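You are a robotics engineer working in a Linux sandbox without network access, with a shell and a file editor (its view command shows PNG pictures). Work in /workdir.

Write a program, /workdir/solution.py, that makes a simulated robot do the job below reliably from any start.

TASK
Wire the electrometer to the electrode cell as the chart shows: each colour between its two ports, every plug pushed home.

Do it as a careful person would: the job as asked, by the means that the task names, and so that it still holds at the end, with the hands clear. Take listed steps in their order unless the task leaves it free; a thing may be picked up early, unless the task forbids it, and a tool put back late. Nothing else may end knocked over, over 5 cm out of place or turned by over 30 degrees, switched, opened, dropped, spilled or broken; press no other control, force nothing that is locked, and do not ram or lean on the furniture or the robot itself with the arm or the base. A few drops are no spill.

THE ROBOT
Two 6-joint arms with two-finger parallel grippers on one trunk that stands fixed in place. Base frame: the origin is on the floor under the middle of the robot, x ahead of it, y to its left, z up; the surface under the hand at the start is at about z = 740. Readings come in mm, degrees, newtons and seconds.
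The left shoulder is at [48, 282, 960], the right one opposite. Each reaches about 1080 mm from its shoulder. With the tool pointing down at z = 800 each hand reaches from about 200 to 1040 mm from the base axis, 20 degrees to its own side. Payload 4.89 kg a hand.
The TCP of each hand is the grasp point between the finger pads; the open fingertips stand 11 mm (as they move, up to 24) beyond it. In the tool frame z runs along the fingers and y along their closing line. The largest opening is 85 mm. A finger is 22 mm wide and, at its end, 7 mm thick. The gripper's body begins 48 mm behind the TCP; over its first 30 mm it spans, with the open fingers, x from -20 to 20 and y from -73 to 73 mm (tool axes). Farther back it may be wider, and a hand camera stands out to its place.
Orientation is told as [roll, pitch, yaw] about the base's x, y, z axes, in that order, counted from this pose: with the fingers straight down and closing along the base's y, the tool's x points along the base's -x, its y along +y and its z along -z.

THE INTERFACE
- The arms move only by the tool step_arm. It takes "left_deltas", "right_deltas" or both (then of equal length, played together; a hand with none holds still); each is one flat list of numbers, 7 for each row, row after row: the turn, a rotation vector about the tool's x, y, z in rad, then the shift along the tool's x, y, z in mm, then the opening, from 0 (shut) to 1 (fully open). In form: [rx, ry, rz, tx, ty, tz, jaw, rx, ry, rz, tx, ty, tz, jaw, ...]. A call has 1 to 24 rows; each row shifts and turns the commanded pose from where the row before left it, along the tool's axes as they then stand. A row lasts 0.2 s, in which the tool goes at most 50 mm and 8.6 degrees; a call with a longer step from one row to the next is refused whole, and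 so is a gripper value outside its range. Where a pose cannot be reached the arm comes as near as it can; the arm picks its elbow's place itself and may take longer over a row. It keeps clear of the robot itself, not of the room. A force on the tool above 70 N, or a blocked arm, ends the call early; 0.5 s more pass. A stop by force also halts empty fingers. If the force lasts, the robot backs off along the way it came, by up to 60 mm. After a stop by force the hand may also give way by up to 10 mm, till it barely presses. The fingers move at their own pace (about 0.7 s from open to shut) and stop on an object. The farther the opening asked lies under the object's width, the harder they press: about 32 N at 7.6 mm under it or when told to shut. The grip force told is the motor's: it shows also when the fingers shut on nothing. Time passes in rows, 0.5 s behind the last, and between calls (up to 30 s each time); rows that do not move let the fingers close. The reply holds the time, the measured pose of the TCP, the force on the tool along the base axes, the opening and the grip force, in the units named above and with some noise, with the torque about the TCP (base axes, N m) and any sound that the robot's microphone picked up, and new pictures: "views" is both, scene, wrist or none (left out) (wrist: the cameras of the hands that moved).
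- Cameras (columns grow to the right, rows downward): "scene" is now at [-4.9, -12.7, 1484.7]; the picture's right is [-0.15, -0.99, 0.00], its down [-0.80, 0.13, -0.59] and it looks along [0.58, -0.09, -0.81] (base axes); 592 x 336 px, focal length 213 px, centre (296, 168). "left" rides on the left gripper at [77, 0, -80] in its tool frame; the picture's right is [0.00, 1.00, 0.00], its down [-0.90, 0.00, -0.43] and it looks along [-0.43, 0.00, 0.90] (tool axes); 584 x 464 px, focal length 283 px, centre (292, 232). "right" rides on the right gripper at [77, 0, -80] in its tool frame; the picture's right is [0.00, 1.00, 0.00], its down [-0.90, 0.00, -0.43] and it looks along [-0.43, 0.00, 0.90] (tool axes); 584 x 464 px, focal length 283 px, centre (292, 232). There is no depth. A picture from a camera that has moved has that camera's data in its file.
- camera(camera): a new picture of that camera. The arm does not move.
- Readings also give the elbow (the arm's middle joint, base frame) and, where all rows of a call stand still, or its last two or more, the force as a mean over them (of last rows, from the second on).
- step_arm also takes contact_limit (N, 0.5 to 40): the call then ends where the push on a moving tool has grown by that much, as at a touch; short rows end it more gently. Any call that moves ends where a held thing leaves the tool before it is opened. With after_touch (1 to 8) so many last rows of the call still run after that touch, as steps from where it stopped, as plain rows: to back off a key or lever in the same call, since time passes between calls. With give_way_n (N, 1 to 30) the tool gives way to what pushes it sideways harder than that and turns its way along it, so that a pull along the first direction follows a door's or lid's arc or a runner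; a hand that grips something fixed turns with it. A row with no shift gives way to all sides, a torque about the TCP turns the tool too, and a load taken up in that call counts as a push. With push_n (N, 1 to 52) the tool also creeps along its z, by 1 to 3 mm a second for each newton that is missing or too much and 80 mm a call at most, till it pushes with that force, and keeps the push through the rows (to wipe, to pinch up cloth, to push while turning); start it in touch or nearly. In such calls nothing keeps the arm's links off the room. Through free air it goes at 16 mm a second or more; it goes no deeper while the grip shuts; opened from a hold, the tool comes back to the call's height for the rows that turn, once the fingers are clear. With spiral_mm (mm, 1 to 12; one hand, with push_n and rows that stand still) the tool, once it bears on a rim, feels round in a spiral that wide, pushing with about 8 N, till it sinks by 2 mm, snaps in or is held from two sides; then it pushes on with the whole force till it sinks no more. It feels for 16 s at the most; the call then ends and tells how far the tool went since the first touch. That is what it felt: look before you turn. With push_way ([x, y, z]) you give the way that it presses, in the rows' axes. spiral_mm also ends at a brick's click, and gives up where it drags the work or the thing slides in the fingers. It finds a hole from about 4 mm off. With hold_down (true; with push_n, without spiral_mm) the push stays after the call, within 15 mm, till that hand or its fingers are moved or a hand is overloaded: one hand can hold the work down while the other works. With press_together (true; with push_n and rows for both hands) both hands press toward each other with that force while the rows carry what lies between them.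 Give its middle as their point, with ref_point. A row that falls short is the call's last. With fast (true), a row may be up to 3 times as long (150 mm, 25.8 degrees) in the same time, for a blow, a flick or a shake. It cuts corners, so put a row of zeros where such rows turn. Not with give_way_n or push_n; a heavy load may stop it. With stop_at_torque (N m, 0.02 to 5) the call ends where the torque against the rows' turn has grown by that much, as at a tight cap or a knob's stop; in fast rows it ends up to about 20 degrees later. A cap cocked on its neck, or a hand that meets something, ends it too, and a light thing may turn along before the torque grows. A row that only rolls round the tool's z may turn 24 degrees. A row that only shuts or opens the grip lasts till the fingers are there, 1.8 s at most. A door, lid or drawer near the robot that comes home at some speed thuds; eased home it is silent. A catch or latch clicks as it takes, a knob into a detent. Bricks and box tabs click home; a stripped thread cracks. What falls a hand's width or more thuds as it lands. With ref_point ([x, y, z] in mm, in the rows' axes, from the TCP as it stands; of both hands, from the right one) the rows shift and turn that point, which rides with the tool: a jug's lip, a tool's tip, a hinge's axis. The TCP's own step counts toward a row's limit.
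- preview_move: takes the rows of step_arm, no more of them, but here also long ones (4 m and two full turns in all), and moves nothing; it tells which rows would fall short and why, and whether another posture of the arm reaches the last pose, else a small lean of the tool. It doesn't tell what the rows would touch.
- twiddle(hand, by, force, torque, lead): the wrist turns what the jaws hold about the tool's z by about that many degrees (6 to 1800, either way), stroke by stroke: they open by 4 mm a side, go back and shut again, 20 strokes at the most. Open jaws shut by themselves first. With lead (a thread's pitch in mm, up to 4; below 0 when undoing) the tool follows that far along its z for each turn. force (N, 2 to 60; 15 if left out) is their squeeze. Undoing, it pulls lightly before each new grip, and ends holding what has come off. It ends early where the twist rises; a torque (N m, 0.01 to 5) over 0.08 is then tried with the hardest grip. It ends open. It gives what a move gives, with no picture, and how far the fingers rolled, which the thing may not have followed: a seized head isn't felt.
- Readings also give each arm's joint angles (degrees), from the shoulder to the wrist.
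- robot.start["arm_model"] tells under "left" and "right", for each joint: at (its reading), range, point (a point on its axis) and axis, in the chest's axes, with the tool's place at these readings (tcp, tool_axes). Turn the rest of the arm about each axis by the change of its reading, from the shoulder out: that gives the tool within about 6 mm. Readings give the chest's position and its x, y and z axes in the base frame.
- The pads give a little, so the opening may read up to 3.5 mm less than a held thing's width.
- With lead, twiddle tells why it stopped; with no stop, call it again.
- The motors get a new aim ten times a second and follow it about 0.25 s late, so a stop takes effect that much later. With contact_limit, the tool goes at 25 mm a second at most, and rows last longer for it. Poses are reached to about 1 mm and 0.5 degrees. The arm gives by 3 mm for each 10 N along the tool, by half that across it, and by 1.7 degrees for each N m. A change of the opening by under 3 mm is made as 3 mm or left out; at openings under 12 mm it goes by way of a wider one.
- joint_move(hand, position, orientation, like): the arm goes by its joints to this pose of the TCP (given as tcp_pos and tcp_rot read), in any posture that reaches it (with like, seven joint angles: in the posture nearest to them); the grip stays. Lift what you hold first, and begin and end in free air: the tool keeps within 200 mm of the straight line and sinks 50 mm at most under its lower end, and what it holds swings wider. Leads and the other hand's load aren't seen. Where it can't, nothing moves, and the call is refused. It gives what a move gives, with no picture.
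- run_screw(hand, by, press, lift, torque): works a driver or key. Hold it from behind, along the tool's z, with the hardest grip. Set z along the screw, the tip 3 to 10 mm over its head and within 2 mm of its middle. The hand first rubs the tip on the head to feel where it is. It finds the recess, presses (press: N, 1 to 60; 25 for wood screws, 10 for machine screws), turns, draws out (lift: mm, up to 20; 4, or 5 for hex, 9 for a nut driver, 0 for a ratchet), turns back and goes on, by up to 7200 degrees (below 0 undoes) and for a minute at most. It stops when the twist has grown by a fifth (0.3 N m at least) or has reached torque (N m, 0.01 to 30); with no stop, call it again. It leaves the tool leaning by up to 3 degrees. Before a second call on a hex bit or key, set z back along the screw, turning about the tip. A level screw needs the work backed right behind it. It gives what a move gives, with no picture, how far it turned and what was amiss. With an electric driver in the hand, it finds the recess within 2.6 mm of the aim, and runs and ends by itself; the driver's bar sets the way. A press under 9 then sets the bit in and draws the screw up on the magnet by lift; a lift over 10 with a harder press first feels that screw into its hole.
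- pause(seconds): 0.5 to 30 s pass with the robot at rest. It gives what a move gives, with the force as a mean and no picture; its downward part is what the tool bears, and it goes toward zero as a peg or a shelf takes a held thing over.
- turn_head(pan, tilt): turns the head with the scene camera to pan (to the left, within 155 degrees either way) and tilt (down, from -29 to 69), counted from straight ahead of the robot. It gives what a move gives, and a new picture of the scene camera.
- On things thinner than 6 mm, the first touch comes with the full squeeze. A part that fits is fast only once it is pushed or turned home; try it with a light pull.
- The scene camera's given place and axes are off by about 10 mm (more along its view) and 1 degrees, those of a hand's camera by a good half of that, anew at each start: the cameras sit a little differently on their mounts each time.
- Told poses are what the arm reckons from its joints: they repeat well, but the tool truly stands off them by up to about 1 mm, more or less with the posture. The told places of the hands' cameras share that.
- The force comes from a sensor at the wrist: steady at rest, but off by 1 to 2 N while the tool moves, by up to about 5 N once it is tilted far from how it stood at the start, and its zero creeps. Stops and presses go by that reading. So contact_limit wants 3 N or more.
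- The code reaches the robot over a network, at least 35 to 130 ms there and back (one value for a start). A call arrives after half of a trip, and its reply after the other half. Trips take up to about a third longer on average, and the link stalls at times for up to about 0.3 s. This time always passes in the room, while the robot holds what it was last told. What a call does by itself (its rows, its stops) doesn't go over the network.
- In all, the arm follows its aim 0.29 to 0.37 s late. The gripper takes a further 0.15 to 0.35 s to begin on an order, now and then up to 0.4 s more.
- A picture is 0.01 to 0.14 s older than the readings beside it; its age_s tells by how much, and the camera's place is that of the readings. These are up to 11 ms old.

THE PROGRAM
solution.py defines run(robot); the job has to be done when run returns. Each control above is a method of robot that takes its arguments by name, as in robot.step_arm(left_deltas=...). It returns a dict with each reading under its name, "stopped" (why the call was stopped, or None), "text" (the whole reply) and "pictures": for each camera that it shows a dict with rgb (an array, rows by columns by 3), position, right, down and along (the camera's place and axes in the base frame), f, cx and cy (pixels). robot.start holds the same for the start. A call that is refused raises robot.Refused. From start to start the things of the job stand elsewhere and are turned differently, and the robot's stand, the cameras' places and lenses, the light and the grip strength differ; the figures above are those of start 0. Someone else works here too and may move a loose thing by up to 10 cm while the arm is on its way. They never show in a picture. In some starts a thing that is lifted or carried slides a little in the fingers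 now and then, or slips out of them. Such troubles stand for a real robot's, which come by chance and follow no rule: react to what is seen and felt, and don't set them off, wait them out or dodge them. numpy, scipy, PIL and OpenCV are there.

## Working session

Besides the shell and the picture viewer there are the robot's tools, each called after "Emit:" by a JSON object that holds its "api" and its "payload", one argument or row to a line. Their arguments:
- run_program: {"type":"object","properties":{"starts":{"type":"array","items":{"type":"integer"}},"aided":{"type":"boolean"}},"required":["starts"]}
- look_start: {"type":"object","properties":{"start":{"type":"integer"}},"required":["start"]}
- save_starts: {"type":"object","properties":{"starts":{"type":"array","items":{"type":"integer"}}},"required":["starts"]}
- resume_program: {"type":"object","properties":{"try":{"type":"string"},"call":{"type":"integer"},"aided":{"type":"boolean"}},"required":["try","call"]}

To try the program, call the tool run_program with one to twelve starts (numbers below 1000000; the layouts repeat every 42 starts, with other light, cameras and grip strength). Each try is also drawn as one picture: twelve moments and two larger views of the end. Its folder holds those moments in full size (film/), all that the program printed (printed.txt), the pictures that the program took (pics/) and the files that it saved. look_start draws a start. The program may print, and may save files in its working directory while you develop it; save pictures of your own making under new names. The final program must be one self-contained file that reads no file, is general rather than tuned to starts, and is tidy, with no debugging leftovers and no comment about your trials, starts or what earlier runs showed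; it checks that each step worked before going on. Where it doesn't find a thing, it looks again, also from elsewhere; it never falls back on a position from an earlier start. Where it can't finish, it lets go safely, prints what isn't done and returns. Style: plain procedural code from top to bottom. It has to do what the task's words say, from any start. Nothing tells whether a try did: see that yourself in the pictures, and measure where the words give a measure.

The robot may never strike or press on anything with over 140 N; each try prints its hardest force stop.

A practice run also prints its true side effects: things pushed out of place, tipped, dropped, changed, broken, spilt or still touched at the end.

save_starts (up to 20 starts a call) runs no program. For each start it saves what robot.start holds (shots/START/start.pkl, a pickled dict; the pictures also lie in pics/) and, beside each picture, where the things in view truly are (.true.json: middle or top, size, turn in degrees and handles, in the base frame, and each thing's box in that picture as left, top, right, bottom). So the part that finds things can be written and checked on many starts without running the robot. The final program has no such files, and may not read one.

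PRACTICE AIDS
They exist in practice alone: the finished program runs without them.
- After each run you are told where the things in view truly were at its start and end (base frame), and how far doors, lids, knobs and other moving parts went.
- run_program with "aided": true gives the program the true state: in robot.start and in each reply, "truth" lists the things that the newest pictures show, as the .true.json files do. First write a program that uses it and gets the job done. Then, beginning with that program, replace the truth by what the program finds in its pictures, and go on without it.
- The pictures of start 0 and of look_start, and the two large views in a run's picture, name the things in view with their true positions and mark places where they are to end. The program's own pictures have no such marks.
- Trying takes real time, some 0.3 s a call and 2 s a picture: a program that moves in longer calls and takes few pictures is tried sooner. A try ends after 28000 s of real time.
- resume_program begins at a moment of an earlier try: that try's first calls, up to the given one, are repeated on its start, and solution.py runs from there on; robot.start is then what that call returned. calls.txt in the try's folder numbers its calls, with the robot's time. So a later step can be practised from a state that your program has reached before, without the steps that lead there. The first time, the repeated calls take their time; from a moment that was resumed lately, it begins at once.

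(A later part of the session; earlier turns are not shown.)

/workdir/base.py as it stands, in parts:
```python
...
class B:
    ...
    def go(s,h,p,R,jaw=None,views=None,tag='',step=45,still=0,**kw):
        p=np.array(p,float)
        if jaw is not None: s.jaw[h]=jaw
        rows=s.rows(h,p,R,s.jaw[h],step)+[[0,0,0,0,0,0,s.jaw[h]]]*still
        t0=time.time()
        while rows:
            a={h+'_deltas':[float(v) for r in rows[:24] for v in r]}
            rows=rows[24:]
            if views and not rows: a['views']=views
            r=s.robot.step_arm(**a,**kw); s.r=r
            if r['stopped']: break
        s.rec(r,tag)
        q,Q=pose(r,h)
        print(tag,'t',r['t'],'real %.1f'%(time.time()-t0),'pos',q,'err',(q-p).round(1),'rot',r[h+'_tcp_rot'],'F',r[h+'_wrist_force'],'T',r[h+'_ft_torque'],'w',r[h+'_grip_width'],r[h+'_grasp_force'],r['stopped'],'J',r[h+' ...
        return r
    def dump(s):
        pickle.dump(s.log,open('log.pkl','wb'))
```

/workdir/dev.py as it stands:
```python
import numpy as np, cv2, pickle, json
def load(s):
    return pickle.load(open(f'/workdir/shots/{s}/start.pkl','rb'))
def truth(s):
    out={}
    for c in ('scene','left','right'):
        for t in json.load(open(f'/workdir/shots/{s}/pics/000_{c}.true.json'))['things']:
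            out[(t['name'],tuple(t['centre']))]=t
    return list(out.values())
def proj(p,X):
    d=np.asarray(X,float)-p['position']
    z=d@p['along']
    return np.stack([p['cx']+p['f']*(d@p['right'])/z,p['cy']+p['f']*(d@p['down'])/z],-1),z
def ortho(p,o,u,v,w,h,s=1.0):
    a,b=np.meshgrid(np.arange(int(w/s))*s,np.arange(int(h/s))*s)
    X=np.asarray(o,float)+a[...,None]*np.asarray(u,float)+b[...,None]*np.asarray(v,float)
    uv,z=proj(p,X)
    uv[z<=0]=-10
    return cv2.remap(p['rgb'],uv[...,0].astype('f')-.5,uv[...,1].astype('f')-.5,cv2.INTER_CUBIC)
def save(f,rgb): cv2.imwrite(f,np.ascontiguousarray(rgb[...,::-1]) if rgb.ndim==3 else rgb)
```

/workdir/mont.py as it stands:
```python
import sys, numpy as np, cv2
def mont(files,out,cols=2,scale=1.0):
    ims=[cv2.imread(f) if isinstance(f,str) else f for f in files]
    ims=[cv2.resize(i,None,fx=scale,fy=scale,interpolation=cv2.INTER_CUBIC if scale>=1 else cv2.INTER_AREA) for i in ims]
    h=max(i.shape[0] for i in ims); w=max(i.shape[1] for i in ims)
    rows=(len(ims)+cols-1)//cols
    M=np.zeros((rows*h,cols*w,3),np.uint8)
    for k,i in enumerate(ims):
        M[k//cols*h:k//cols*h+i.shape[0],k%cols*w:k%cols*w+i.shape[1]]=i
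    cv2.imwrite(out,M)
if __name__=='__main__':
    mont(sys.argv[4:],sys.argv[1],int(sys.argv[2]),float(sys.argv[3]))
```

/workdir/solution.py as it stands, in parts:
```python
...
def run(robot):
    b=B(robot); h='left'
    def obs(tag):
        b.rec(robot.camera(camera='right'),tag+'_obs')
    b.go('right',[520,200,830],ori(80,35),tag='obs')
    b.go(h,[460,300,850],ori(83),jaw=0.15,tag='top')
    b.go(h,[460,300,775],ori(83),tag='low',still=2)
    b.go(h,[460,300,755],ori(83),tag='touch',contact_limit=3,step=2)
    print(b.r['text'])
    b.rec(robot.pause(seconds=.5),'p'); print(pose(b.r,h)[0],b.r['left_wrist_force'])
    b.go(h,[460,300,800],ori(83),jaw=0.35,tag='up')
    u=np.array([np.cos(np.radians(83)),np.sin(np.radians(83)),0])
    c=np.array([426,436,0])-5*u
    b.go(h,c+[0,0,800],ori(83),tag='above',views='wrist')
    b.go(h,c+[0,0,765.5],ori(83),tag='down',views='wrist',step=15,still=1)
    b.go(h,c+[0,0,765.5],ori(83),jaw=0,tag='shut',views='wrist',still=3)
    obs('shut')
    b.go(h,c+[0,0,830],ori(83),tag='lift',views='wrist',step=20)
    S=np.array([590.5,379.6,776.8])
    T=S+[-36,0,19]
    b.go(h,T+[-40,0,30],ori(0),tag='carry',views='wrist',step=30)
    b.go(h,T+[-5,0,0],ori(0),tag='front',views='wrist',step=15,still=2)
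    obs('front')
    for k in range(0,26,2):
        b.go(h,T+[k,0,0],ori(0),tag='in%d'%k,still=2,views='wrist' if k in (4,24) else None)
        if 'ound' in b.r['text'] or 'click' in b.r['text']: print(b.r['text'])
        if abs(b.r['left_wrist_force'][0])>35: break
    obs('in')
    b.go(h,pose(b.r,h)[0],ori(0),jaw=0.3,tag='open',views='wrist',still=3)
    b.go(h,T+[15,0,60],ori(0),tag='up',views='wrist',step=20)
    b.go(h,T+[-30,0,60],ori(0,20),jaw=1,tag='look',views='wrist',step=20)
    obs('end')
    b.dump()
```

Emit:
{"api": "run_program", "payload": {
  "starts": [2],
  "aided": true
}}

```text
start 2: the program crashed; ended at 18 s after 10 calls; force stops 0; side effects: rw green lead b is still touched; picture: runs/005_start2/film.png
truly, at the start (base frame, mm): red test lead middle [432.0, 706.0, 743.0]; red plug middle [418.0, 546.0, 746.0], turned -19.0 degrees; red plug middle [383.0, 552.0, 746.0], turned -180.0 degrees; white test lead middle [560.0, 242.0, 743.0]; white plug middle [502.0, 382.0, 746.0], turned -149.0 degrees; white plug middle [531.0, 402.0, 746.0], turned 49.0 degrees; blue test lead middle [476.0, 638.0, 743.0]; blue plug middle [458.0, 799.0, 747.0], turned -143.0 degrees; blue plug middle [493.0, 799.0, 746.0], turned 13.0 degrees; green test lead middle [390.0, 278.0, 743.0]; green plug middle [390.0, 440.0, 746.0], turned 167.0 degrees; green plug middle [426.0, 436.0, 746.0], turned 34.0 degrees; yellow test lead middle [531.0, 701.0, 743.0]; yellow plug middle [563.0, 543.0, 746.0], turned -150.0 degrees; yellow plug middle [528.0, 540.0, 746.0], turned -164.0 degrees
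truly, at the end (base frame, mm): red test lead middle [432.0, 706.0, 743.0]; red plug middle [383.0, 552.0, 746.0], turned -180.0 degrees; white test lead middle [560.0, 242.0, 743.0]; white plug middle [502.0, 382.0, 746.0], turned -149.0 degrees; white plug middle [531.0, 402.0, 746.0], turned 49.0 degrees; blue test lead middle [476.0, 638.0, 743.0]; blue plug middle [458.0, 799.0, 747.0], turned -143.0 degrees; blue plug middle [493.0, 799.0, 746.0], turned 13.0 degrees; green test lead middle [390.0, 278.0, 743.0]; green plug middle [390.0, 440.0, 746.0], turned 167.0 degrees; green plug middle [427.0, 435.0, 747.0], turned 164.0 degrees; yellow test lead middle [531.0, 701.0, 743.0]; yellow plug middle [563.0, 543.0, 746.0], turned -150.0 degrees; yellow plug middle [528.0, 540.0, 746.0], turned -164.0 degrees
: [-0.4, 0.1, 0.7]
left_ft_torque: [-0.02, -0.07, 0.02]
left_grip_width: 13.3
left_grasp_force: 0.1
left_joint angles: [-2.1, 18.5, 0.0, 137.2, 155.7, 89.9, 80.8]
left_elbow: [195.1, 418.0, 1363.1]
right_tcp_pos: [520.3, 199.9, 829.9]
right_tcp_rot: [0.0, -35.1, 80.1]
right_wrist_force: [0.2, -2.0, -0.6]
right_ft_torque: [0.33, -0.01, 0.05]
right_grip_width: 85.2
right_grasp_force: 0.1
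right_joint angles: [36.0, 42.2, 0.0, 95.9, 164.9, 66.4, -38.4]
right_elbow: [286.7, -245.9, 1274.8]
left joints allow a turn about the tool's z of: [250.0, -90.0]
chest position: [0.1, -0.1, 959.9]
chest axes: [[1.0, 0.0, 0.0], [0.0, 1.0, 0.0], [0.0, 0.0, 1.0]]
head pan, tilt: [39.6, 50.5]
stopped in row 8 (left hand): the force on the tool changed by as much as was asked; the commanded pose now lies on the row's line, as far along as the tool got
[460.5 300.7 763.5] [-0.3, -0.3, 0.8]
up t 12.7 real 2.0 pos [459.5 299.5 799.6] err [-0.5 -0.5 -0.4] rot [0.0, 0.0, 83.0] F [0.1, 0.1, -0.2] T [-0.01, 0.01, -0.01] w 30.1 0.0 None J [-1.9, 12.1, 0.0, 136.2, 148.3, 90.0, 81.0]
above t 14.3 real 3.2 pos [425.3 430.8 800.4] err [-0.1 -0.2  0.4] rot [-0.2, 0.3, 83.0] F [-0.4, -1.0, 0.7] T [0.16, -0.06, -0.01] w 30.1 0.1 None J [-23.4, 6.1, 0.0, 144.1, 150.2, 89.7, 59.6]
down t 15.9 real 2.6 pos [424.9 431.  765.4] err [-0.5 -0.  -0.1] rot [0.2, -0.4, 83.0] F [-0.7, 0.3, 0.6] T [-0.06, -0.09, 0.01] w 30.1 0.0 None J [-23.0, 13.5, 0.0, 145.4, 159.0, 90.5, 60.0]
shut t 17.5 real 3.4 pos [426.4 431.3 765.5] err [1.  0.3 0. ] rot [-0.2, 0.0, 83.0] F [0.0, -0.2, 0.3] T [0.03, -0.01, 0.01] w 12.7 22.7 None J [-23.3, 13.5, 0.0, 145.4, 159.1, 89.9, 59.7]
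Traceback (most recent call last):
  File "solution.py", line 57, in run
    b.go(h,c+[0,0,830],ori(83),tag='lift',views='wrist',step=20)
    ~~~~^^^^^^^^^^^^^^^^^^^^^^^^^^^^^^^^^^^^^^^^^^^^^^^^^^^^^^^^
  File "solution.py", line 26, in go
    rows=s.rows(h,p,R,s.jaw[h],step)+[[0,0,0,0,0,0,s.jaw[h]]]*still
         ~~~~~~^^^^^^^^^^^^^^^^^^^^^
  File "solution.py", line 15, in rows
    p0,Ra=pose(s.r,h)
          ~~~~^^^^^^^
  File "solution.py", line 7, in pose
    return np.array(r[h+'_tcp_pos'],float), Rot.from_euler('xyz',r[h+'_tcp_rot'],degrees=True).as_matrix()@R0
                    ~^^^^^^^^^^^^^^
KeyError: 'left_tcp_pos'
```

```bash
cd /workdir; sed -i "s/^        s.r=r$/        if 'left_tcp_pos' in r: s.r=r/; s/,'J',r\[h+'_joint angles'\]//" base.py solution.py; sed -i "s/    print(b.r\['text'\])$/    pass/" solution.py; sed -i "s/if 'ound' in b.r\['text'\] or 'click' in b.r\['text'\]: print(b.r\['text'\])/print([l for l in b.r['text'].split('\\\\n') if not l.startswith(('left','right','chest','head','t:'))])/" solution.py; grep -n "startswith" solution.py
```

```text
65:        print([l for l in b.r['text'].split('\n') if not l.startswith(('left','right','chest','head','t:'))])
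```

Emit:
{"api": "run_program", "payload": {
  "starts": [2],
  "aided": true
}}

```text
start 2: the program ran to its end; ended at 50 s after 32 calls; force stops 0; side effects: none; picture: runs/006_start2/film.png
truly, at the start (base frame, mm): red test lead middle [432.0, 706.0, 743.0]; red plug middle [418.0, 546.0, 746.0], turned -19.0 degrees; red plug middle [383.0, 552.0, 746.0], turned -180.0 degrees; white test lead middle [560.0, 242.0, 743.0]; white plug middle [502.0, 382.0, 746.0], turned -149.0 degrees; white plug middle [531.0, 402.0, 746.0], turned 49.0 degrees; blue test lead middle [476.0, 638.0, 743.0]; blue plug middle [458.0, 799.0, 747.0], turned -143.0 degrees; blue plug middle [493.0, 799.0, 746.0], turned 13.0 degrees; green test lead middle [390.0, 278.0, 743.0]; green plug middle [390.0, 440.0, 746.0], turned 167.0 degrees; green plug middle [426.0, 436.0, 746.0], turned 34.0 degrees; yellow test lead middle [531.0, 701.0, 743.0]; yellow plug middle [563.0, 543.0, 746.0], turned -150.0 degrees; yellow plug middle [528.0, 540.0, 746.0], turned -164.0 degrees
truly, at the end (base frame, mm): red test lead middle [432.0, 706.0, 743.0]; red plug middle [418.0, 546.0, 746.0], turned -19.0 degrees; white test lead middle [560.0, 242.0, 743.0]; white plug middle [502.0, 382.0, 746.0], turned -149.0 degrees; white plug middle [531.0, 402.0, 746.0], turned 49.0 degrees; blue test lead middle [476.0, 638.0, 743.0]; blue plug middle [458.0, 799.0, 747.0], turned -143.0 degrees; blue plug middle [493.0, 799.0, 746.0], turned 13.0 degrees; green test lead middle [422.0, 293.0, 749.0]; green plug middle [391.0, 447.0, 747.0], turned -8.0 degrees; green plug middle [577.0, 380.0, 778.0], turned 41.0 degrees; yellow test lead middle [531.0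, 701.0, 743.0]; yellow plug middle [563.0, 543.0, 746.0], turned -150.0 degrees; yellow plug middle [528.0, 540.0, 746.0], turned -164.0 degrees
real 5.5 pos [549.9 379.6 795.4] err [ 0.4  0.  -0.4] rot [-0.2, 0.4, 0.0] F [-0.9, 0.6, -0.2] T [-0.11, -0.13, 0.01] w 12.7 22.7 None
in0 t 26.1 real 2.3 pos [554.3 379.7 795.5] err [-0.2  0.1 -0.3] rot [0.1, 0.0, 0.0] F [-1.1, -0.1, 0.0] T [0.0, -0.16, 0.01] w 12.7 22.9 None
[]
in2 t 27.5 real 2.7 pos [556.8 379.5 796.2] err [ 0.3 -0.1  0.4] rot [0.1, 0.0, 0.0] F [-0.2, 1.0, -0.5] T [-0.13, -0.03, 0.02] w 12.7 23.1 None
[]
in4 t 28.9 real 2.8 pos [558.1 379.5 796.3] err [-0.4 -0.1  0.5] rot [0.1, 0.0, 0.1] F [-1.0, 1.3, 0.8] T [0.0, -0.04, 0.05] w 12.7 22.8 None
[]
in6 t 30.3 real 2.2 pos [560.1 379.8 796.1] err [-0.4  0.2  0.3] rot [0.0, -0.3, -0.1] F [-4.3, 3.0, 3.2] T [-0.05, -0.12, 0.1] w 12.7 22.9 None
[]
in8 t 31.7 real 2.8 pos [562.5 379.8 796.3] err [0.  0.2 0.5] rot [-0.3, 0.0, 0.0] F [-3.8, 1.3, 3.9] T [0.03, -0.19, 0.06] w 12.7 22.7 None
[]
in10 t 33.1 real 2.1 pos [563.8 379.4 796. ] err [-0.7 -0.2  0.2] rot [0.3, 0.0, 0.2] F [-4.4, 3.5, 6.3] T [-0.06, -0.27, 0.1] w 12.7 23.1 None
[]
in12 t 34.5 real 2.6 pos [566.  379.7 795.9] err [-0.5  0.1  0.1] rot [-0.3, 0.0, -0.1] F [-7.1, 2.7, 6.9] T [-0.02, -0.22, 0.09] w 12.7 22.6 None
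[]
in14 t 35.9 real 2.0 pos [567.5 379.6 795.7] err [-1.   0.  -0.1] rot [0.2, 0.5, 0.0] F [-11.9, 1.9, 7.0] T [0.04, -0.1, 0.07] w 12.7 23.1 None
[]
in16 t 37.3 real 2.5 pos [567.9 379.5 795.4] err [-2.6 -0.1 -0.4] rot [0.3, 0.4, 0.1] F [-18.2, 2.7, 8.4] T [0.04, 0.15, 0.1] w 12.7 22.5 None
[]
in18 t 38.7 real 1.9 pos [569.3 379.7 795. ] err [-3.2  0.1 -0.8] rot [-0.1, 0.7, -0.1] F [-25.3, 3.1, 5.5] T [0.15, 0.34, 0.14] w 12.7 23.3 None
[]
in20 t 40.1 real 2.1 pos [575.3 379.8 795. ] err [ 0.8  0.2 -0.8] rot [-0.1, 0.0, 0.1] F [-23.8, 4.3, 3.1] T [0.02, 0.25, 0.1] w 12.7 22.6 None
['heard: snap']
in22 t 41.5 real 2.6 pos [575.4 379.9 794.9] err [-1.1  0.3 -0.9] rot [0.0, -0.2, 0.0] F [-27.2, 3.5, 1.0] T [0.08, 0.04, 0.08] w 12.7 22.8 None
[]
in24 t 42.9 real 3.4 pos [575.4 379.8 794.9] err [-3.1  0.2 -0.9] rot [0.0, -0.3, 0.0] F [-34.5, 6.4, -0.5] T [0.11, -0.46, 0.06] w 12.7 22.6 None
[]
open t 45.6 real 4.3 pos [576.  375.2 794.7] err [ 0.6 -4.6 -0.2] rot [-0.2, -1.5, 0.1] F [-35.4, -7.5, -0.3] T [0.08, -0.95, 0.33] w 23.2 0.1 None
up t 47.2 real 2.4 pos [581.2 383.2 858.6] err [11.7  3.6  2.8] rot [0.2, 0.4, -0.5] F [0.0, 0.3, 0.0] T [-0.03, -0.01, 0.0] w 25.7 0.2 None
look t 49.3 real 2.8 pos [524.8 379.3 856.3] err [ 0.3 -0.3  0.5] rot [-0.2, -19.9, 0.1] F [-1.0, 0.6, 0.6] T [-0.05, -0.09, -0.03] w 85.2 0.1 None
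```

```bash
cd /workdir; cat > show.py <<'E'
import sys,pickle,cv2,numpy as np
from mont import mont
L=pickle.load(open(sys.argv[1]+'/log.pkl','rb'))
tags=sys.argv[4:]
ims=[]
for t,r in L:
    if tags and t not in tags: continue
    for c,p in r.get('pictures',{}).items():
        im=np.ascontiguousarray(p['rgb'][...,::-1]); cv2.putText(im,t,(5,20),0,.7,(255,0,255),2); ims.append(im)
mont(ims,'v/a.png',int(sys.argv[2]),float(sys.argv[3]))
E
python3 show.py runs/006_start2 3 1 down shut lift front front_obs in4 in_obs look end_obs; head -12 runs/006_start2/printed.txt | cut -c1-200
```

```text
obs t 3.0 real 2.6 pos [520.  200.6 830.8] err [0.  0.6 0.8] rot [-0.2, -34.9, 80.2] F [-0.6, -3.0, 1.0] T [0.34, -0.06, 0.02] w 85.2 0.1 None
top t 6.1 real 2.5 pos [459.2 300.  850.2] err [-0.8  0.   0.2] rot [-0.1, 0.0, 83.0] F [-0.6, -0.1, -0.2] T [0.02, -0.08, 0.01] w 13.3 0.1 None
low t 7.7 real 2.1 pos [460.3 299.7 775.4] err [ 0.3 -0.3  0.4] rot [0.0, 0.0, 82.9] F [-0.4, -0.6, 0.6] T [0.09, -0.06, 0.02] w 13.3 0.1 None
touch t 10.0 real 1.7 pos [460.5 299.6 763.5] err [ 0.5 -0.4  8.5] rot [0.0, 0.0, 82.9] F [-1.1, -0.3, 1.0] T [0.01, -0.16, 0.02] w 13.3 0.0 stopped in row 9 (left hand): the force on the tool changed
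[460.5 299.6 763.5] [-0.8, -0.2, 0.3]
up t 12.8 real 2.0 pos [460.  300.3 799.9] err [ 0.   0.3 -0.1] rot [0.0, 0.0, 83.4] F [-0.6, -0.5, -0.5] T [0.06, -0.08, 0.0] w 30.1 0.0 None
above t 14.4 real 2.3 pos [425.8 431.6 800.4] err [0.4 0.6 0.4] rot [-0.2, 0.3, 82.9] F [-0.3, -0.3, 0.3] T [0.05, -0.06, -0.01] w 30.1 0.1 None
down t 16.0 real 2.4 pos [424.9 430.2 765.1] err [-0.5 -0.8 -0.4] rot [0.4, -0.3, 82.9] F [-1.3, 0.1, 0.6] T [-0.02, -0.17, 0.02] w 30.1 0.1 None
shut t 17.7 real 2.8 pos [425.7 430.9 765. ] err [ 0.3 -0.1 -0.5] rot [0.0, 0.0, 82.9] F [0.0, 0.0, -0.1] T [-0.01, -0.01, 0.0] w 12.7 22.8 None
lift t 19.4 real 4.1 pos [425.1 431.4 830.3] err [-0.3  0.4  0.3] rot [0.1, 0.1, 82.9] F [-1.0, -0.7, -0.6] T [0.09, -0.14, -0.01] w 12.7 22.5 None
carry t 22.4 real 7.6 pos [514.5 380.2 826.4] err [0.  0.6 0.6] rot [0.1, -0.4, 0.3] F [-1.0, 1.0, 0.5] T [-0.17, -0.13, 0.0] w 12.7 23.0 None
front t 24.4 real 5.5 pos [549.9 379.6 795.4] err [ 0.4  0.  -0.4] rot [-0.2, 0.4, 0.0] F [-0.9, 0.6, -0.2] T [-0.11, -0.13, 0.01] w 12.7 22.7 None
```

View /workdir/v/a.png

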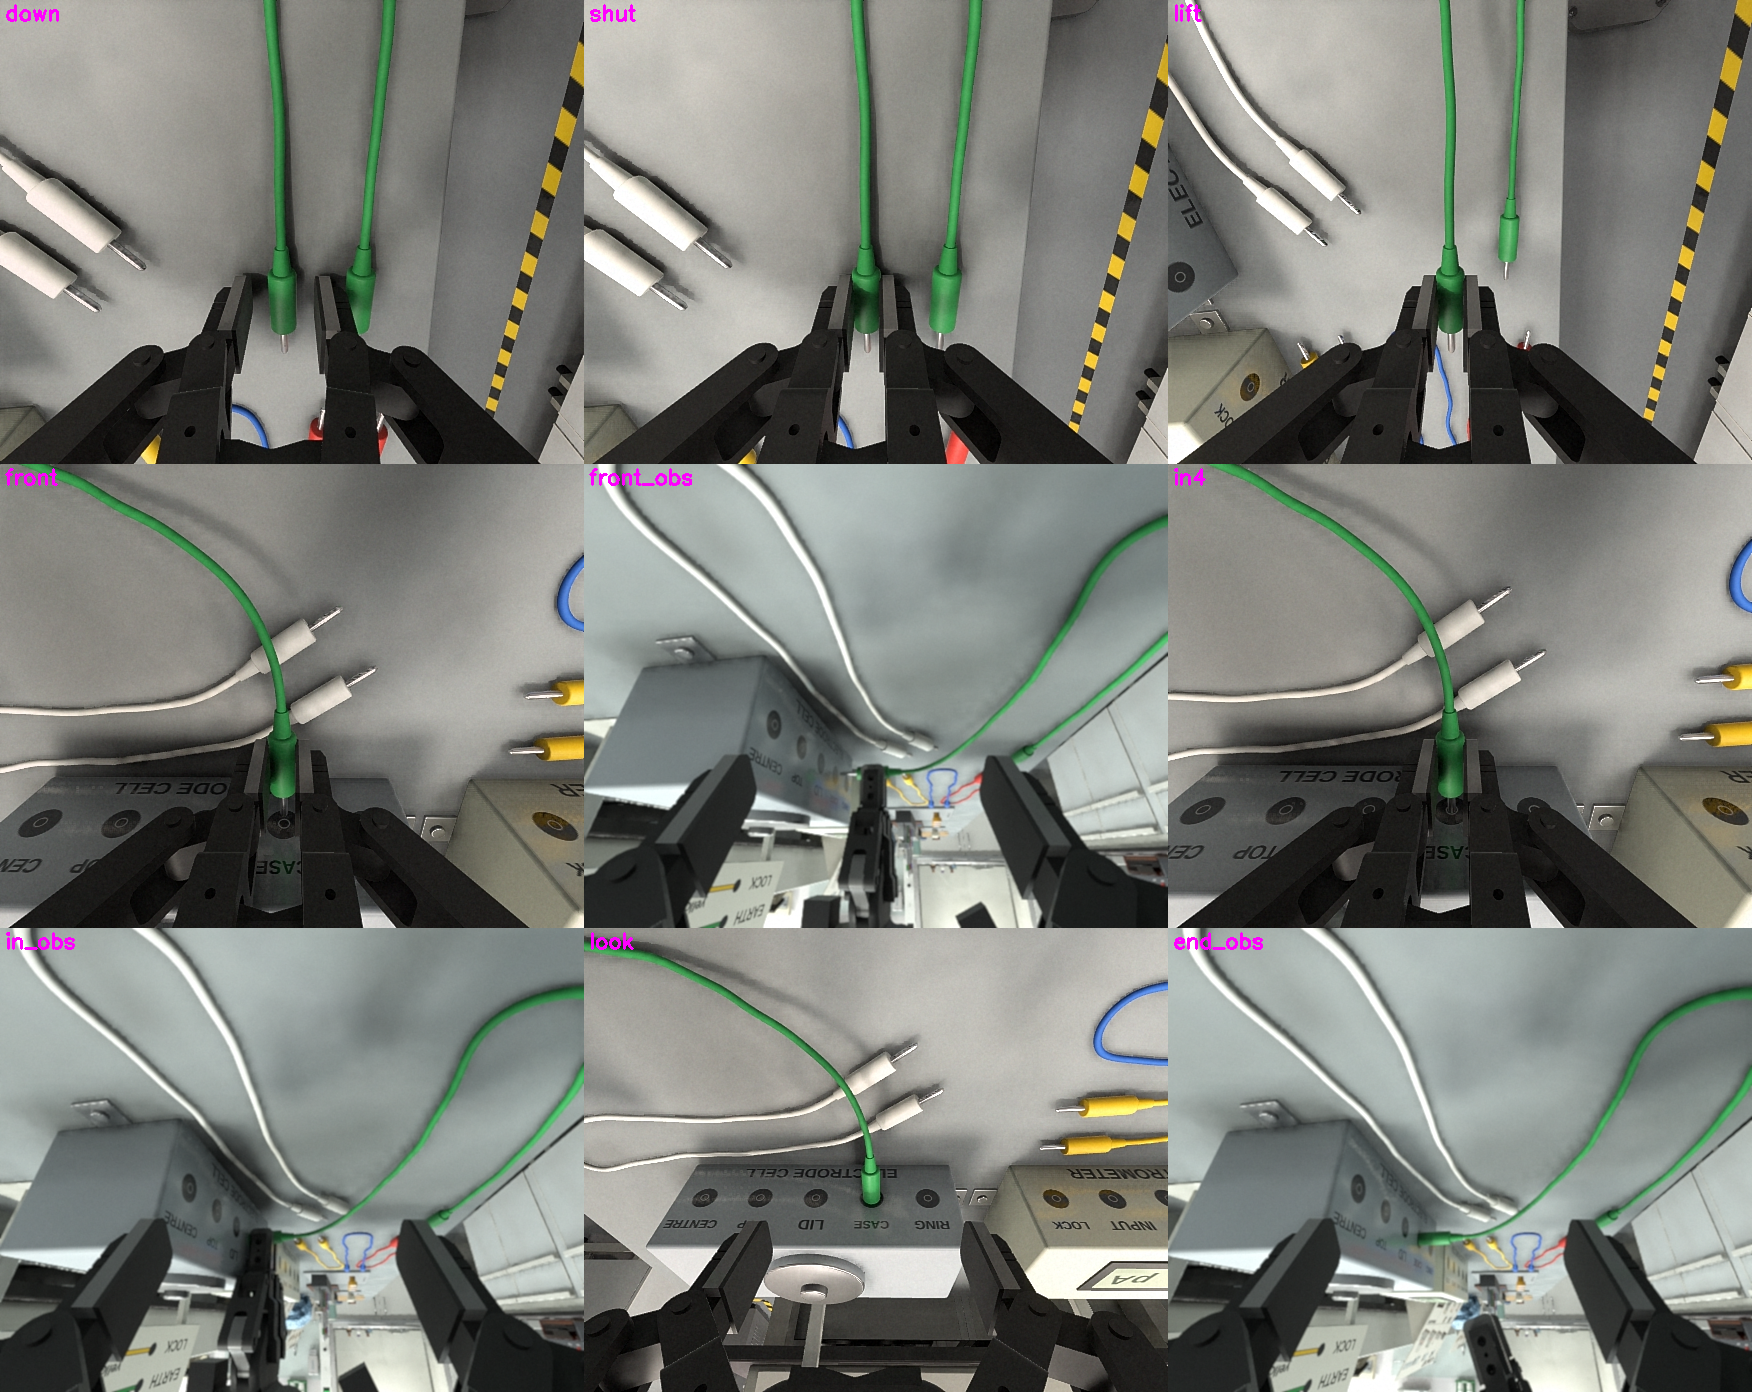

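```bash
cd /workdir; cat > t4.py <<'E'
from dev import *
from mont import mont
import time
def unit(y): return np.array([np.cos(np.radians(y)),np.sin(np.radians(y)),0.])
PORT=np.array([-221,-178,-135,-92,-49,49,92,135,178,221.])
def find(pics,z0=740):
    step=3.; x0,y0=100,-900; W,H=1800,1200
    maps=[]
    for p in pics:
        o=np.array([x0,y0,z0+37.])
        im=ortho(p,o,[0,1,0],[1,0,0],W,H,step).astype('f').mean(2)
        ok=cv2.erode((im>0).astype('u1'),np.ones((9,9)))
        lg=np.log(im+15)
        b=(cv2.GaussianBlur(lg,(0,0),13/step)-cv2.GaussianBlur(lg,(0,0),4/step))*ok
        top=ortho(p,o+[0,0,43],[0,1,0],[1,0,0],W,H,step).astype('f').mean(2)
        lt=np.log(cv2.GaussianBlur(top,(0,0),5/step)+15)
        maps.append((p,b,lt))
    def sh(m,v): 
        return cv2.warpAffine(m,np.array([[1,0,v[1]/step],[0,1,v[0]/step]]),m.shape[::-1],flags=cv2.INTER_NEAREST|cv2.WARP_INVERSE_MAP)
    res=[]
    for yaw in np.arange(-90,90.1,3):
        n=unit(yaw); r=unit(yaw-90)
        tot=0
        for p,b,lt in maps:
            dot=np.clip(b-np.maximum(np.maximum(sh(b,21.5*r),sh(b,-21.5*r)),0),-.02,.08)/.08
            bright=np.clip(np.minimum(sh(lt,10*n),sh(lt,70*n))-sh(lt,-14*n),-.1,.3)/.3
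            dot=dot*(0.4+0.6*bright.clip(0))
            row=sum(sh(dot,s*r) for s in (-86,-43,0,43,86))
            row=cv2.dilate(row.clip(0)**2/5,np.ones((3,3)))
            tot=tot+cv2.dilate(sh(row,-135*r)+sh(row,135*r),np.ones((9,9)))
        tot=cv2.GaussianBlur(tot,(0,0),2)
        i,j=np.unravel_index(tot.argmax(),tot.shape)
        res.append((tot[i,j],x0+i*step,y0+j*step,yaw,tot))
    res.sort(key=lambda r:-r[0])
    best=res[0]
    sec=0
    for r in res:
        t=r[4].copy()
        if abs(r[3]-best[3])<15: cv2.circle(t,(int((best[2]-y0)/step),int((best[1]-x0)/step)),20,0,-1)
        sec=max(sec,t.max())
    return best[:4],sec
if __name__=='__main__':
  out={}
  for s in range(30):
    d=load(s); t=time.time()
    b,sec=find(list(d['pictures'].values()))
    out[s]=b
    n=unit(b[3]); r=unit(b[3]-90); o=np.array([b[1],b[2],0])
    txt=''
    for c in ('yellow','white','blue','red','green'):
        txt+=' '+c[0]+':'+','.join('%d/%d'%((np.array(t['centre'])-o)@r,-(np.array(t['centre'])-o)@n) for t in truth(s) if t['name']==c+' plug')
    print(s,'%.1f %.1f'%(b[0],sec),int(b[1]),int(b[2]),int(b[3]),txt,'%.1f'%(time.time()-t))
  pickle.dump(out,open('rough.pkl','wb'))
E
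python3 t4.py
```

```text
0 13.4 8.7 634 -54 -45  y:-111/29,-117/65 w:90/66,83/31 b:-358/135,-352/91 r:-33/164,-42/193 g:108/181,98/147 2.2
1 13.1 8.7 640 -132 -45  y:-86/33,-90/69 w:90/100,98/69 b:-337/140,-342/103 r:-94/177,-86/212 g:16/195,41/165 2.1
2 22.1 14.9 586 471 0  y:-72/23,-69/58 w:89/84,69/55 b:-328/128,-328/93 r:-75/168,-81/203 g:30/196,34/160 1.9
3 15.8 9.7 598 417 0  y:-84/40,-84/76 w:74/81,87/49 b:-348/145,-347/109 r:-110/173,-105/209 g:80/167,84/136 1.7
4 17.5 12.7 589 471 0  y:-65/33,-68/69 w:25/82,41/51 b:-333/133,-337/98 r:-49/164,-50/200 g:83/208,77/167 1.6
5 17.4 10.0 721 90 -45  y:-68/36,-69/72 w:74/102,81/67 b:-325/140,-324/103 r:-88/180,-89/217 g:113/193,120/159 1.7
6 11.7 8.6 643 -48 -45  y:-61/31,-48/65 w:70/96,103/53 b:-353/134,-357/96 r:-57/164,-48/200 g:89/195,78/160 2.1
7 14.4 9.2 586 447 0  y:-120/26,-127/61 w:30/73,36/38 b:-352/129,-352/93 r:-151/165,-164/198 g:50/191,47/156 2.0
8 7.3 6.3 724 -42 -45  y:-28/26,-29/62 w:110/93,107/57 b:-310/140,-316/98 r:-57/164,-63/202 g:98/204,101/168 1.9
9 14.0 9.5 649 -39 -45  y:-52/29,-48/65 w:97/79,90/43 b:-222/132,-222/96 r:-138/161,-150/194 g:109/170,105/135 2.3
10 17.1 12.4 742 -15 -45  y:-75/30,-75/65 w:7/101,12/67 b:-334/127,-335/89 r:-137/169,-140/205 g:127/147,124/111 2.2
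11 15.1 10.2 652 -48 -45  y:-37/36,-44/71 w:51/70,59/35 b:-298/175,-299/140 r:-33/182,-29/217 g:67/185,50/154 1.7
12 19.0 12.8 583 477 0  y:-60/28,-57/64 w:83/88,76/53 b:-280/163,-278/127 r:-43/151,-43/187 g:58/202,78/169 1.7
13 9.7 7.5 739 -3 -45  y:-62/10,-57/46 w:96/71,94/37 b:-355/123,-354/88 r:-140/147,-136/183 g:77/176,57/144 1.9
14 14.6 11.4 586 453 0  y:-161/29,-162/65 w:82/80,100/45 b:-345/132,-346/96 r:-168/170,-164/206 g:38/188,36/152 1.9
15 17.3 11.3 580 477 0  y:-5/38,-4/74 w:126/75,168/38 b:-292/123,-290/87 r:-102/165,-105/200 g:89/198,90/162 2.0
16 14.7 9.8 697 -78 -45  y:-87/42,-91/78 w:101/112,110/77 b:-304/140,-304/103 r:-104/186,-106/222 g:53/203,68/170 2.1
17 14.3 10.8 679 66 -45  y:-35/29,-34/65 w:82/57,86/21 b:-305/125,-303/89 r:-102/150,-106/185 g:135/163,140/127 2.1
18 9.0 6.3 553 468 0  y:-41/-3,-42/33 w:110/55,96/22 b:-331/98,-332/62 r:-163/142,-163/178 g:70/159,63/124 1.6
19 19.2 11.1 745 -12 -45  y:-65/32,-61/68 w:96/99,100/63 b:-336/127,-337/91 r:-78/153,-74/188 g:30/166,14/133 2.0
20 11.7 8.0 700 -75 -45  y:7/36,16/54 w:101/113,101/77 b:-305/125,-296/95 r:-41/186,-33/221 g:70/186,77/151 2.3
21 9.4 8.1 682 60 -45  y:-60/33,-51/67 w:106/103,147/61 b:-323/132,-324/96 r:-58/178,-61/214 g:42/196,36/160 2.3
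22 15.2 12.2 601 528 0  y:-32/45,-27/80 w:62/77,65/54 b:-316/144,-315/108 r:-21/182,-22/218 g:126/199,110/166 2.3
23 19.5 13.9 787 24 -45  y:-53/28,-62/65 w:32/65,48/32 b:-343/134,-339/97 r:-51/168,-63/209 g:83/213,91/178 2.0
24 23.1 14.2 592 420 0  y:-53/32,-47/67 w:60/111,65/75 b:-329/135,-329/99 r:-101/168,-104/204 g:92/206,93/171 1.9
25 17.5 9.9 742 -12 -45  y:-40/21,-24/54 w:83/62,73/28 b:-322/125,-321/111 r:-56/162,-55/197 g:24/164,35/130 1.7
26 10.1 7.6 679 -72 -45  y:-24/29,-20/65 w:120/84,121/53 b:-330/125,-328/89 r:-112/164,-118/199 g:98/180,96/144 2.1
27 18.6 12.1 490 366 0  y:-58/38,-56/74 w:66/74,61/38 b:-354/136,-351/100 r:-160/172,-155/207 g:-39/206,-27/172 2.1
28 17.8 13.6 637 381 0  y:-154/39,-158/74 w:111/66,115/30 b:-339/0 r:-45/163,-52/198 g:95/191,109/158 1.8
29 7.7 7.0 733 -39 -45  y:-60/39,-62/75 w:60/96,53/61 b:-308/138,-308/103 r:-66/162,-70/197 g:65/167,53/137 1.8
```

```bash
cd /workdir; cat > base.py <<'E'
import numpy as np, cv2, pickle, time
from scipy.spatial.transform import Rotation as Rot
R0=np.diag([-1.,1.,-1.])
def ori(yaw,tilt=0.,roll=0.):
    return Rot.from_euler('xyz',[roll,-tilt,yaw],degrees=True).as_matrix()@R0
def pose(r,h):
    return np.array(r[h+'_tcp_pos'],float), Rot.from_euler('xyz',r[h+'_tcp_rot'],degrees=True).as_matrix()@R0
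def unit(y): return np.array([np.cos(np.radians(y)),np.sin(np.radians(y)),0.])
class B:
    def __init__(s,robot):
        s.robot=robot; s.r=robot.start; s.jaw={'left':1.,'right':1.}; s.log=[]
        s.cmd={h:pose(s.r,h) for h in s.jaw}
    def rec(s,r,tag):
        if 'left_tcp_pos' in r: s.r=r
        s.log.append((tag,r))
    def rows(s,h,p,R,jaw,step=45,ang=8):
        p0,Ra=s.cmd[h]
        rv=Rot.from_matrix(Ra.T@R).as_rotvec()
        n=int(max(1,np.ceil(np.linalg.norm(p-p0)/step),np.ceil(np.degrees(np.linalg.norm(rv))/ang)))
        out=[]
        for k in range(n):
            Rk=Ra@Rot.from_rotvec(rv*k/n).as_matrix()
            out.append(list(rv/n)+list(Rk.T@(p-p0)/n)+[jaw])
        return out
    def go(s,h,p,R,jaw=None,views=None,tag='',step=45,still=0,**kw):
        p=np.array(p,float)
        if jaw is not None: s.jaw[h]=jaw
        rows=s.rows(h,p,R,s.jaw[h],step)+[[0,0,0,0,0,0,s.jaw[h]]]*still
        while rows:
            a={h+'_deltas':[float(v) for r in rows[:24] for v in r]}
            rows=rows[24:]
            if views and not rows: a['views']=views
            r=s.robot.step_arm(**a,**kw); s.r=r
            if r['stopped']: break
        s.rec(r,tag)
        q,Q=pose(r,h)
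        s.cmd[h]=(q,Q) if r['stopped'] else (p,R)
        if tag: print(tag,r['t'],q,'e',(q-p).round(1),np.degrees(Rot.from_matrix(Q@R.T).as_rotvec()).round(1),'F',r[h+'_wrist_force'],'T',r[h+'_ft_torque'],'w',r[h+'_grip_width'],[l[:60] for l in r['text'].split('\n') if not l.startswith(('left','right','chest','head','t:','pictures'))] or '',flush=True)
        return r
    def dump(s):
        pickle.dump(s.log,open('log.pkl','wb'))
E
cat base.py > solution.py; cat >> solution.py <<'E'
def run(robot):
    b=B(robot); h='left'
    # clearance to the box: hand parallel to the face
    for jaw,roll in ((0.28,0),(0.28,-20)):
        b.go(h,[480,300,830],ori(90,0,0),jaw=jaw)
        R=ori(90,0,roll)
        b.go(h,[480,300,772],R,still=2,tag='pre')
        b.go(h,[580,300,772],R,step=3,contact_limit=4,tag='side%d'%roll)
        b.go(h,[480,300,772],R)
    b.go(h,[480,300,830],ori(83))
    u=unit(83); R=ori(83,10); z=R[:,2]
    c=np.array([426,436,746.5])-3*u
    g=c-16.5*z-2*u
    b.go(h,g+[0,0,40],R,jaw=.3,tag='above')
    b.go(h,g,R,tag='down',step=15,still=2)
    b.go(h,g,R,jaw=0,tag='shut',views='wrist',still=3)
    q,Q=pose(b.r,h); off=Q.T@(c+34*u-q); off[1]=0; print(off)
    b.go(h,g+[0,0,60],R,tag='lift',step=20)
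    R=ori(0,10)
    S=np.array([590.5,379.6,776.8])-R@off
    b.go(h,S+[-30,0,30],R,step=30)
    for dy,dz in ((0,0),(1.5,0),(-1.5,0),(0,1.5),(0,-1.5),(3,0),(-3,0),(0,3),(0,-3),(4.5,0),(0,0)):
        b.go(h,S+[-5,dy,dz],R,tag='front %s %s'%(dy,dz),still=2,step=15,views='wrist')
        b.go(h,S+[6,dy,dz],R,tag='   in',still=2,step=2)
        b.go(h,S+[-5,dy,dz],R,step=3)
    b.go(h,S+[22,0,0],R,tag='home',still=2,step=2)
    b.go(h,S+[24,0,0],R,tag='home',still=2,step=2,views='wrist')
    b.go(h,S+[18,0,0],R,tag='relax',still=2,step=2)
    for k in (16,14,12,10):
        b.go(h,S+[k,0,0],R,tag='pull',still=2,step=2)
    b.dump()
E
```

```text
(no output)
```

Emit:
{"api": "run_program", "payload": {
  "starts": [2],
  "aided": true
}}

```text
start 2: the program ran to its end; ended at 108 s after 55 calls; force stops 0; side effects: rw green lead b is still touched; picture: runs/007_start2/film.png
truly, at the start (base frame, mm): red test lead middle [432.0, 706.0, 743.0]; red plug middle [418.0, 546.0, 746.0], turned -19.0 degrees; red plug middle [383.0, 552.0, 746.0], turned -180.0 degrees; white test lead middle [560.0, 242.0, 743.0]; white plug middle [502.0, 382.0, 746.0], turned -149.0 degrees; white plug middle [531.0, 402.0, 746.0], turned 49.0 degrees; blue test lead middle [476.0, 638.0, 743.0]; blue plug middle [458.0, 799.0, 747.0], turned -143.0 degrees; blue plug middle [493.0, 799.0, 746.0], turned 13.0 degrees; green test lead middle [390.0, 278.0, 743.0]; green plug middle [390.0, 440.0, 746.0], turned 167.0 degrees; green plug middle [426.0, 436.0, 746.0], turned 34.0 degrees; yellow test lead middle [531.0, 701.0, 743.0]; yellow plug middle [563.0, 543.0, 746.0], turned -150.0 degrees; yellow plug middle [528.0, 540.0, 746.0], turned -164.0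 degrees
truly, at the end (base frame, mm): white test lead middle [563.0, 242.0, 743.0]; white plug middle [505.0, 378.0, 747.0], turned -140.0 degrees; white plug middle [531.0, 402.0, 746.0], turned 49.0 degrees; green test lead middle [419.0, 294.0, 749.0]; green plug middle [391.0, 448.0, 747.0], turned -1.0 degrees; green plug middle [570.0, 380.0, 778.0], turned 129.0 degrees; yellow plug middle [563.0, 543.0, 746.0], turned -150.0 degrees; yellow plug middle [528.0, 540.0, 746.0], turned -164.0 degrees
 e [-0.7 -0.2 -0.5] [0.2 0.8 0.1] F [-4.2, 1.3, -1.6] T [0.03, 0.09, 0.06] w 12.7 
front 0 -1.5 58.3 [546.5 379.6 795.3] e [0.5 0.  1.5] [0.1 0.4 0. ] F [-0.3, -0.3, 0.2] T [0.05, -0.04, 0.03] w 12.7 
   in 60.7 [552.  379.5 795.8] e [-5.  -0.1  2. ] [0.1 1.  0. ] F [-16.0, -0.5, 4.6] T [0.07, 0.02, 0.02] w 12.7 
front 3 0 63.7 [546.4 382.  796.4] e [ 0.4 -0.6  1.1] [0.1 0.4 0. ] F [-0.3, -0.6, -0.2] T [0.09, -0.05, 0.02] w 12.7 
   in 66.2 [556.1 380.2 796.8] e [-0.9 -2.4  1.5] [-0.1  0.5 -0.3] F [-4.8, -5.7, 1.0] T [-0.01, -0.02, -0.16] w 12.7 
front -3 0 69.2 [546.2 376.6 796.8] e [0.2 0.  1.5] [0.1 0.4 0. ] F [-0.6, 0.2, 0.6] T [-0.03, -0.08, 0.0] w 12.7 
   in 71.6 [551.5 375.6 796.9] e [-5.5 -1.   1.6] [0.1 1.2 0. ] F [-20.1, 0.4, 4.6] T [-0.06, 0.13, 0.01] w 12.7 
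front 0 3 74.7 [546.5 379.6 799.9] e [0.5 0.  1.6] [0.1 0.4 0. ] F [-0.5, 0.2, 0.5] T [-0.03, -0.07, -0.01] w 12.7 
   in 77.1 [551.3 379.  800.1] e [-5.7 -0.6  1.8] [0.2 1.2 0.1] F [-19.8, 0.4, 4.1] T [0.01, 0.18, 0.03] w 12.7 
front 0 -3 80.1 [546.3 379.  794.2] e [ 0.3 -0.6  1.9] [0.1 0.4 0. ] F [-0.3, 0.2, 0.1] T [-0.03, -0.05, 0.01] w 12.7 
   in 82.6 [551.4 379.1 794.3] e [-5.6 -0.5  2. ] [0.2 1.4 0.1] F [-18.2, 0.7, 3.2] T [-0.01, 0.34, 0.02] w 12.7 
front 4.5 0 85.5 [546.  383.8 797.7] e [-0.  -0.3  2.4] [0.1 0.4 0. ] F [-0.9, -0.4, 0.4] T [0.05, -0.13, 0.01] w 12.7 
   in 88.0 [551.4 383.7 797.8] e [-5.6 -0.4  2.5] [0.1 1.1 0. ] F [-18.1, -0.8, 4.6] T [-0.05, 0.08, -0.02] w 12.7 
front 0 0 91.0 [546.2 378.9 797.4] e [ 0.2 -0.7  2.1] [0.1 0.4 0. ] F [-1.1, 0.7, -0.1] T [-0.1, -0.14, 0.0] w 12.7 
   in 93.4 [556.4 379.8 796.8] e [-0.6  0.2  1.5] [0.2 0.7 0.1] F [-3.9, 0.8, -1.4] T [0.03, 0.05, 0.05] w 12.7 
home 99.0 [569.2 379.6 796.8] e [-3.8  0.   1.5] [0.2 1.  0.1] F [-13.0, 0.1, 0.0] T [0.05, 0.11, 0.02] w 12.7 ['heard: snap']
home 100.4 [569.3 379.6 797. ] e [-5.7  0.   1.7] [0.2 1.3 0.1] F [-17.2, 1.2, -0.6] T [0.11, 0.14, 0.06] w 12.7 
relax 102.2 [569.1 379.6 796.6] e [0.1 0.  1.3] [0.1 0.6 0. ] F [-1.4, -0.3, -3.6] T [0.05, 0.01, 0.03] w 12.7 
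pull 103.7 [569.  379.6 796.6] e [2.  0.  1.3] [0.2 0.4 0.1] F [6.5, 0.6, -7.1] T [0.04, 0.09, 0.03] w 12.7 
pull 105.1 [568.3 379.7 796.6] e [3.3 0.1 1.3] [0.2 0.3 0.1] F [9.1, 0.2, -7.0] T [0.05, 0.1, 0.02] w 12.7 
pull 106.5 [566.3 379.6 796.7] e [3.3 0.  1.4] [0.2 0.3 0.1] F [9.2, 0.5, -7.6] T [-0.02, 0.11, 0.01] w 12.7 
pull 107.9 [561.9 379.6 796.9] e [0.9 0.  1.6] [0.2 0.4 0.1] F [2.7, 1.8, -2.7] T [-0.13, 0.08, 0.01] w 12.7
```

```bash
cd /workdir; cat $(ls -d runs/* | tail -1)/printed.txt | head -32
```

```text
pre 5.0 [479.9 299.8 771.8] e [-0.1 -0.2 -0.2] [ 0.1 -0.   0. ] F [-0.4, -0.2, 0.0] T [0.03, -0.07, 0.02] w 23.6 
side0 10.0 [535.8 299.3 772.4] e [-44.2  -0.7   0.4] [-0.  -0.6  0. ] F [-3.3, 0.5, 2.2] T [-0.09, -0.37, -0.03] w 23.2 ['stopped in row 22 (left hand): the force on the tool changed']
pre 14.2 [479.9 300.8 772.1] e [-0.1  0.8  0.1] [-0.1  0.5 -0. ] F [0.0, -0.4, 1.6] T [0.07, 0.08, 0.02] w 23.6 
side-20 21.3 [555.9 300.9 771.5] e [-24.1   0.9  -0.5] [-0.1  0.3 -0. ] F [-2.5, 0.6, 0.0] T [-0.08, -0.17, -0.07] w 23.2 ['stopped in row 4 (left hand): the force on the tool changed ']
above 26.2 [425.3 427.7 804.3] e [ 0.3 -0.5  1.6] [-0.1  0.4  0.2] F [0.0, 0.0, 0.0] T [-0.02, 0.0, 0.0] w 26.4 
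down 28.0 [425.4 427.8 764.9] e [ 0.4 -0.4  2.2] [-0.1  0.3  0.2] F [0.3, 0.4, 1.6] T [-0.13, 0.08, 0.02] w 26.4 
shut 30.2 [425.9 427.5 765.1] e [ 0.9 -0.7  2.4] [-0.1  0.1  0.1] F [1.4, -0.2, 4.3] T [-0.07, -0.04, 0.0] w 12.7 
[-35.66507951   0.          25.10718224]
lift 31.6 [425.1 427.6 824.2] e [ 0.1 -0.6  1.5] [-0.1  0.3  0.2] F [0.0, 0.2, 0.2] T [-0.07, 0.01, -0.01] w 12.7 
front 0 0 36.4 [546.8 378.9 795.7] e [ 0.8 -0.7  0.4] [-0.1  0.2  0.2] F [-1.3, -0.2, -0.2] T [0.01, -0.18, 0.01] w 12.7 
   in 38.9 [556.6 379.6 796.3] e [-0.4  0.   1. ] [-0.1  0.2  0.2] F [-5.1, -0.3, 2.3] T [0.01, -0.21, 0.0] w 12.7 
front 1.5 0 41.9 [546.5 381.5 796.1] e [0.5 0.4 0.8] [-0.1  0.2  0.2] F [-0.3, 1.0, 0.5] T [-0.14, -0.03, -0.02] w 12.7 
   in 44.3 [556.4 380.3 796.1] e [-0.6 -0.8  0.8] [-0.3  0.3 -0.1] F [-4.9, -3.3, 1.1] T [-0.04, -0.06, -0.1] w 12.7 
front -1.5 0 47.4 [546.1 377.8 796.3] e [ 0.1 -0.3  1. ] [-0.1  0.2  0.2] F [-0.6, 0.9, 0.9] T [-0.13, -0.05, -0.01] w 12.7 
   in 49.8 [556.5 379.1 796. ] e [-0.5  1.   0.7] [0.4 0.5 0.4] F [-4.7, 4.5, 1.3] T [0.04, 0.03, 0.16] w 12.7 
front 0 1.5 52.8 [546.4 378.8 798.1] e [ 0.4 -0.8  1.3] [0.1 0.4 0. ] F [-0.9, -0.6, 0.8] T [0.08, -0.1, 0.01] w 12.7 
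   in 55.3 [556.3 379.4 796.3] e [-0.7 -0.2 -0.5] [0.2 0.8 0.1] F [-4.2, 1.3, -1.6] T [0.03, 0.09, 0.06] w 12.7 
front 0 -1.5 58.3 [546.5 379.6 795.3] e [0.5 0.  1.5] [0.1 0.4 0. ] F [-0.3, -0.3, 0.2] T [0.05, -0.04, 0.03] w 12.7 
   in 60.7 [552.  379.5 795.8] e [-5.  -0.1  2. ] [0.1 1.  0. ] F [-16.0, -0.5, 4.6] T [0.07, 0.02, 0.02] w 12.7 
front 3 0 63.7 [546.4 382.  796.4] e [ 0.4 -0.6  1.1] [0.1 0.4 0. ] F [-0.3, -0.6, -0.2] T [0.09, -0.05, 0.02] w 12.7 
   in 66.2 [556.1 380.2 796.8] e [-0.9 -2.4  1.5] [-0.1  0.5 -0.3] F [-4.8, -5.7, 1.0] T [-0.01, -0.02, -0.16] w 12.7 
front -3 0 69.2 [546.2 376.6 796.8] e [0.2 0.  1.5] [0.1 0.4 0. ] F [-0.6, 0.2, 0.6] T [-0.03, -0.08, 0.0] w 12.7 
   in 71.6 [551.5 375.6 796.9] e [-5.5 -1.   1.6] [0.1 1.2 0. ] F [-20.1, 0.4, 4.6] T [-0.06, 0.13, 0.01] w 12.7 
front 0 3 74.7 [546.5 379.6 799.9] e [0.5 0.  1.6] [0.1 0.4 0. ] F [-0.5, 0.2, 0.5] T [-0.03, -0.07, -0.01] w 12.7 
   in 77.1 [551.3 379.  800.1] e [-5.7 -0.6  1.8] [0.2 1.2 0.1] F [-19.8, 0.4, 4.1] T [0.01, 0.18, 0.03] w 12.7 
front 0 -3 80.1 [546.3 379.  794.2] e [ 0.3 -0.6  1.9] [0.1 0.4 0. ] F [-0.3, 0.2, 0.1] T [-0.03, -0.05, 0.01] w 12.7 
   in 82.6 [551.4 379.1 794.3] e [-5.6 -0.5  2. ] [0.2 1.4 0.1] F [-18.2, 0.7, 3.2] T [-0.01, 0.34, 0.02] w 12.7 
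front 4.5 0 85.5 [546.  383.8 797.7] e [-0.  -0.3  2.4] [0.1 0.4 0. ] F [-0.9, -0.4, 0.4] T [0.05, -0.13, 0.01] w 12.7 
   in 88.0 [551.4 383.7 797.8] e [-5.6 -0.4  2.5] [0.1 1.1 0. ] F [-18.1, -0.8, 4.6] T [-0.05, 0.08, -0.02] w 12.7 
front 0 0 91.0 [546.2 378.9 797.4] e [ 0.2 -0.7  2.1] [0.1 0.4 0. ] F [-1.1, 0.7, -0.1] T [-0.1, -0.14, 0.0] w 12.7 
   in 93.4 [556.4 379.8 796.8] e [-0.6  0.2  1.5] [0.2 0.7 0.1] F [-3.9, 0.8, -1.4] T [0.03, 0.05, 0.05] w 12.7 
home 99.0 [569.2 379.6 796.8] e [-3.8  0.   1.5] [0.2 1.  0.1] F [-13.0, 0.1, 0.0] T [0.05, 0.11, 0.02] w 12.7 ['heard: snap']
```

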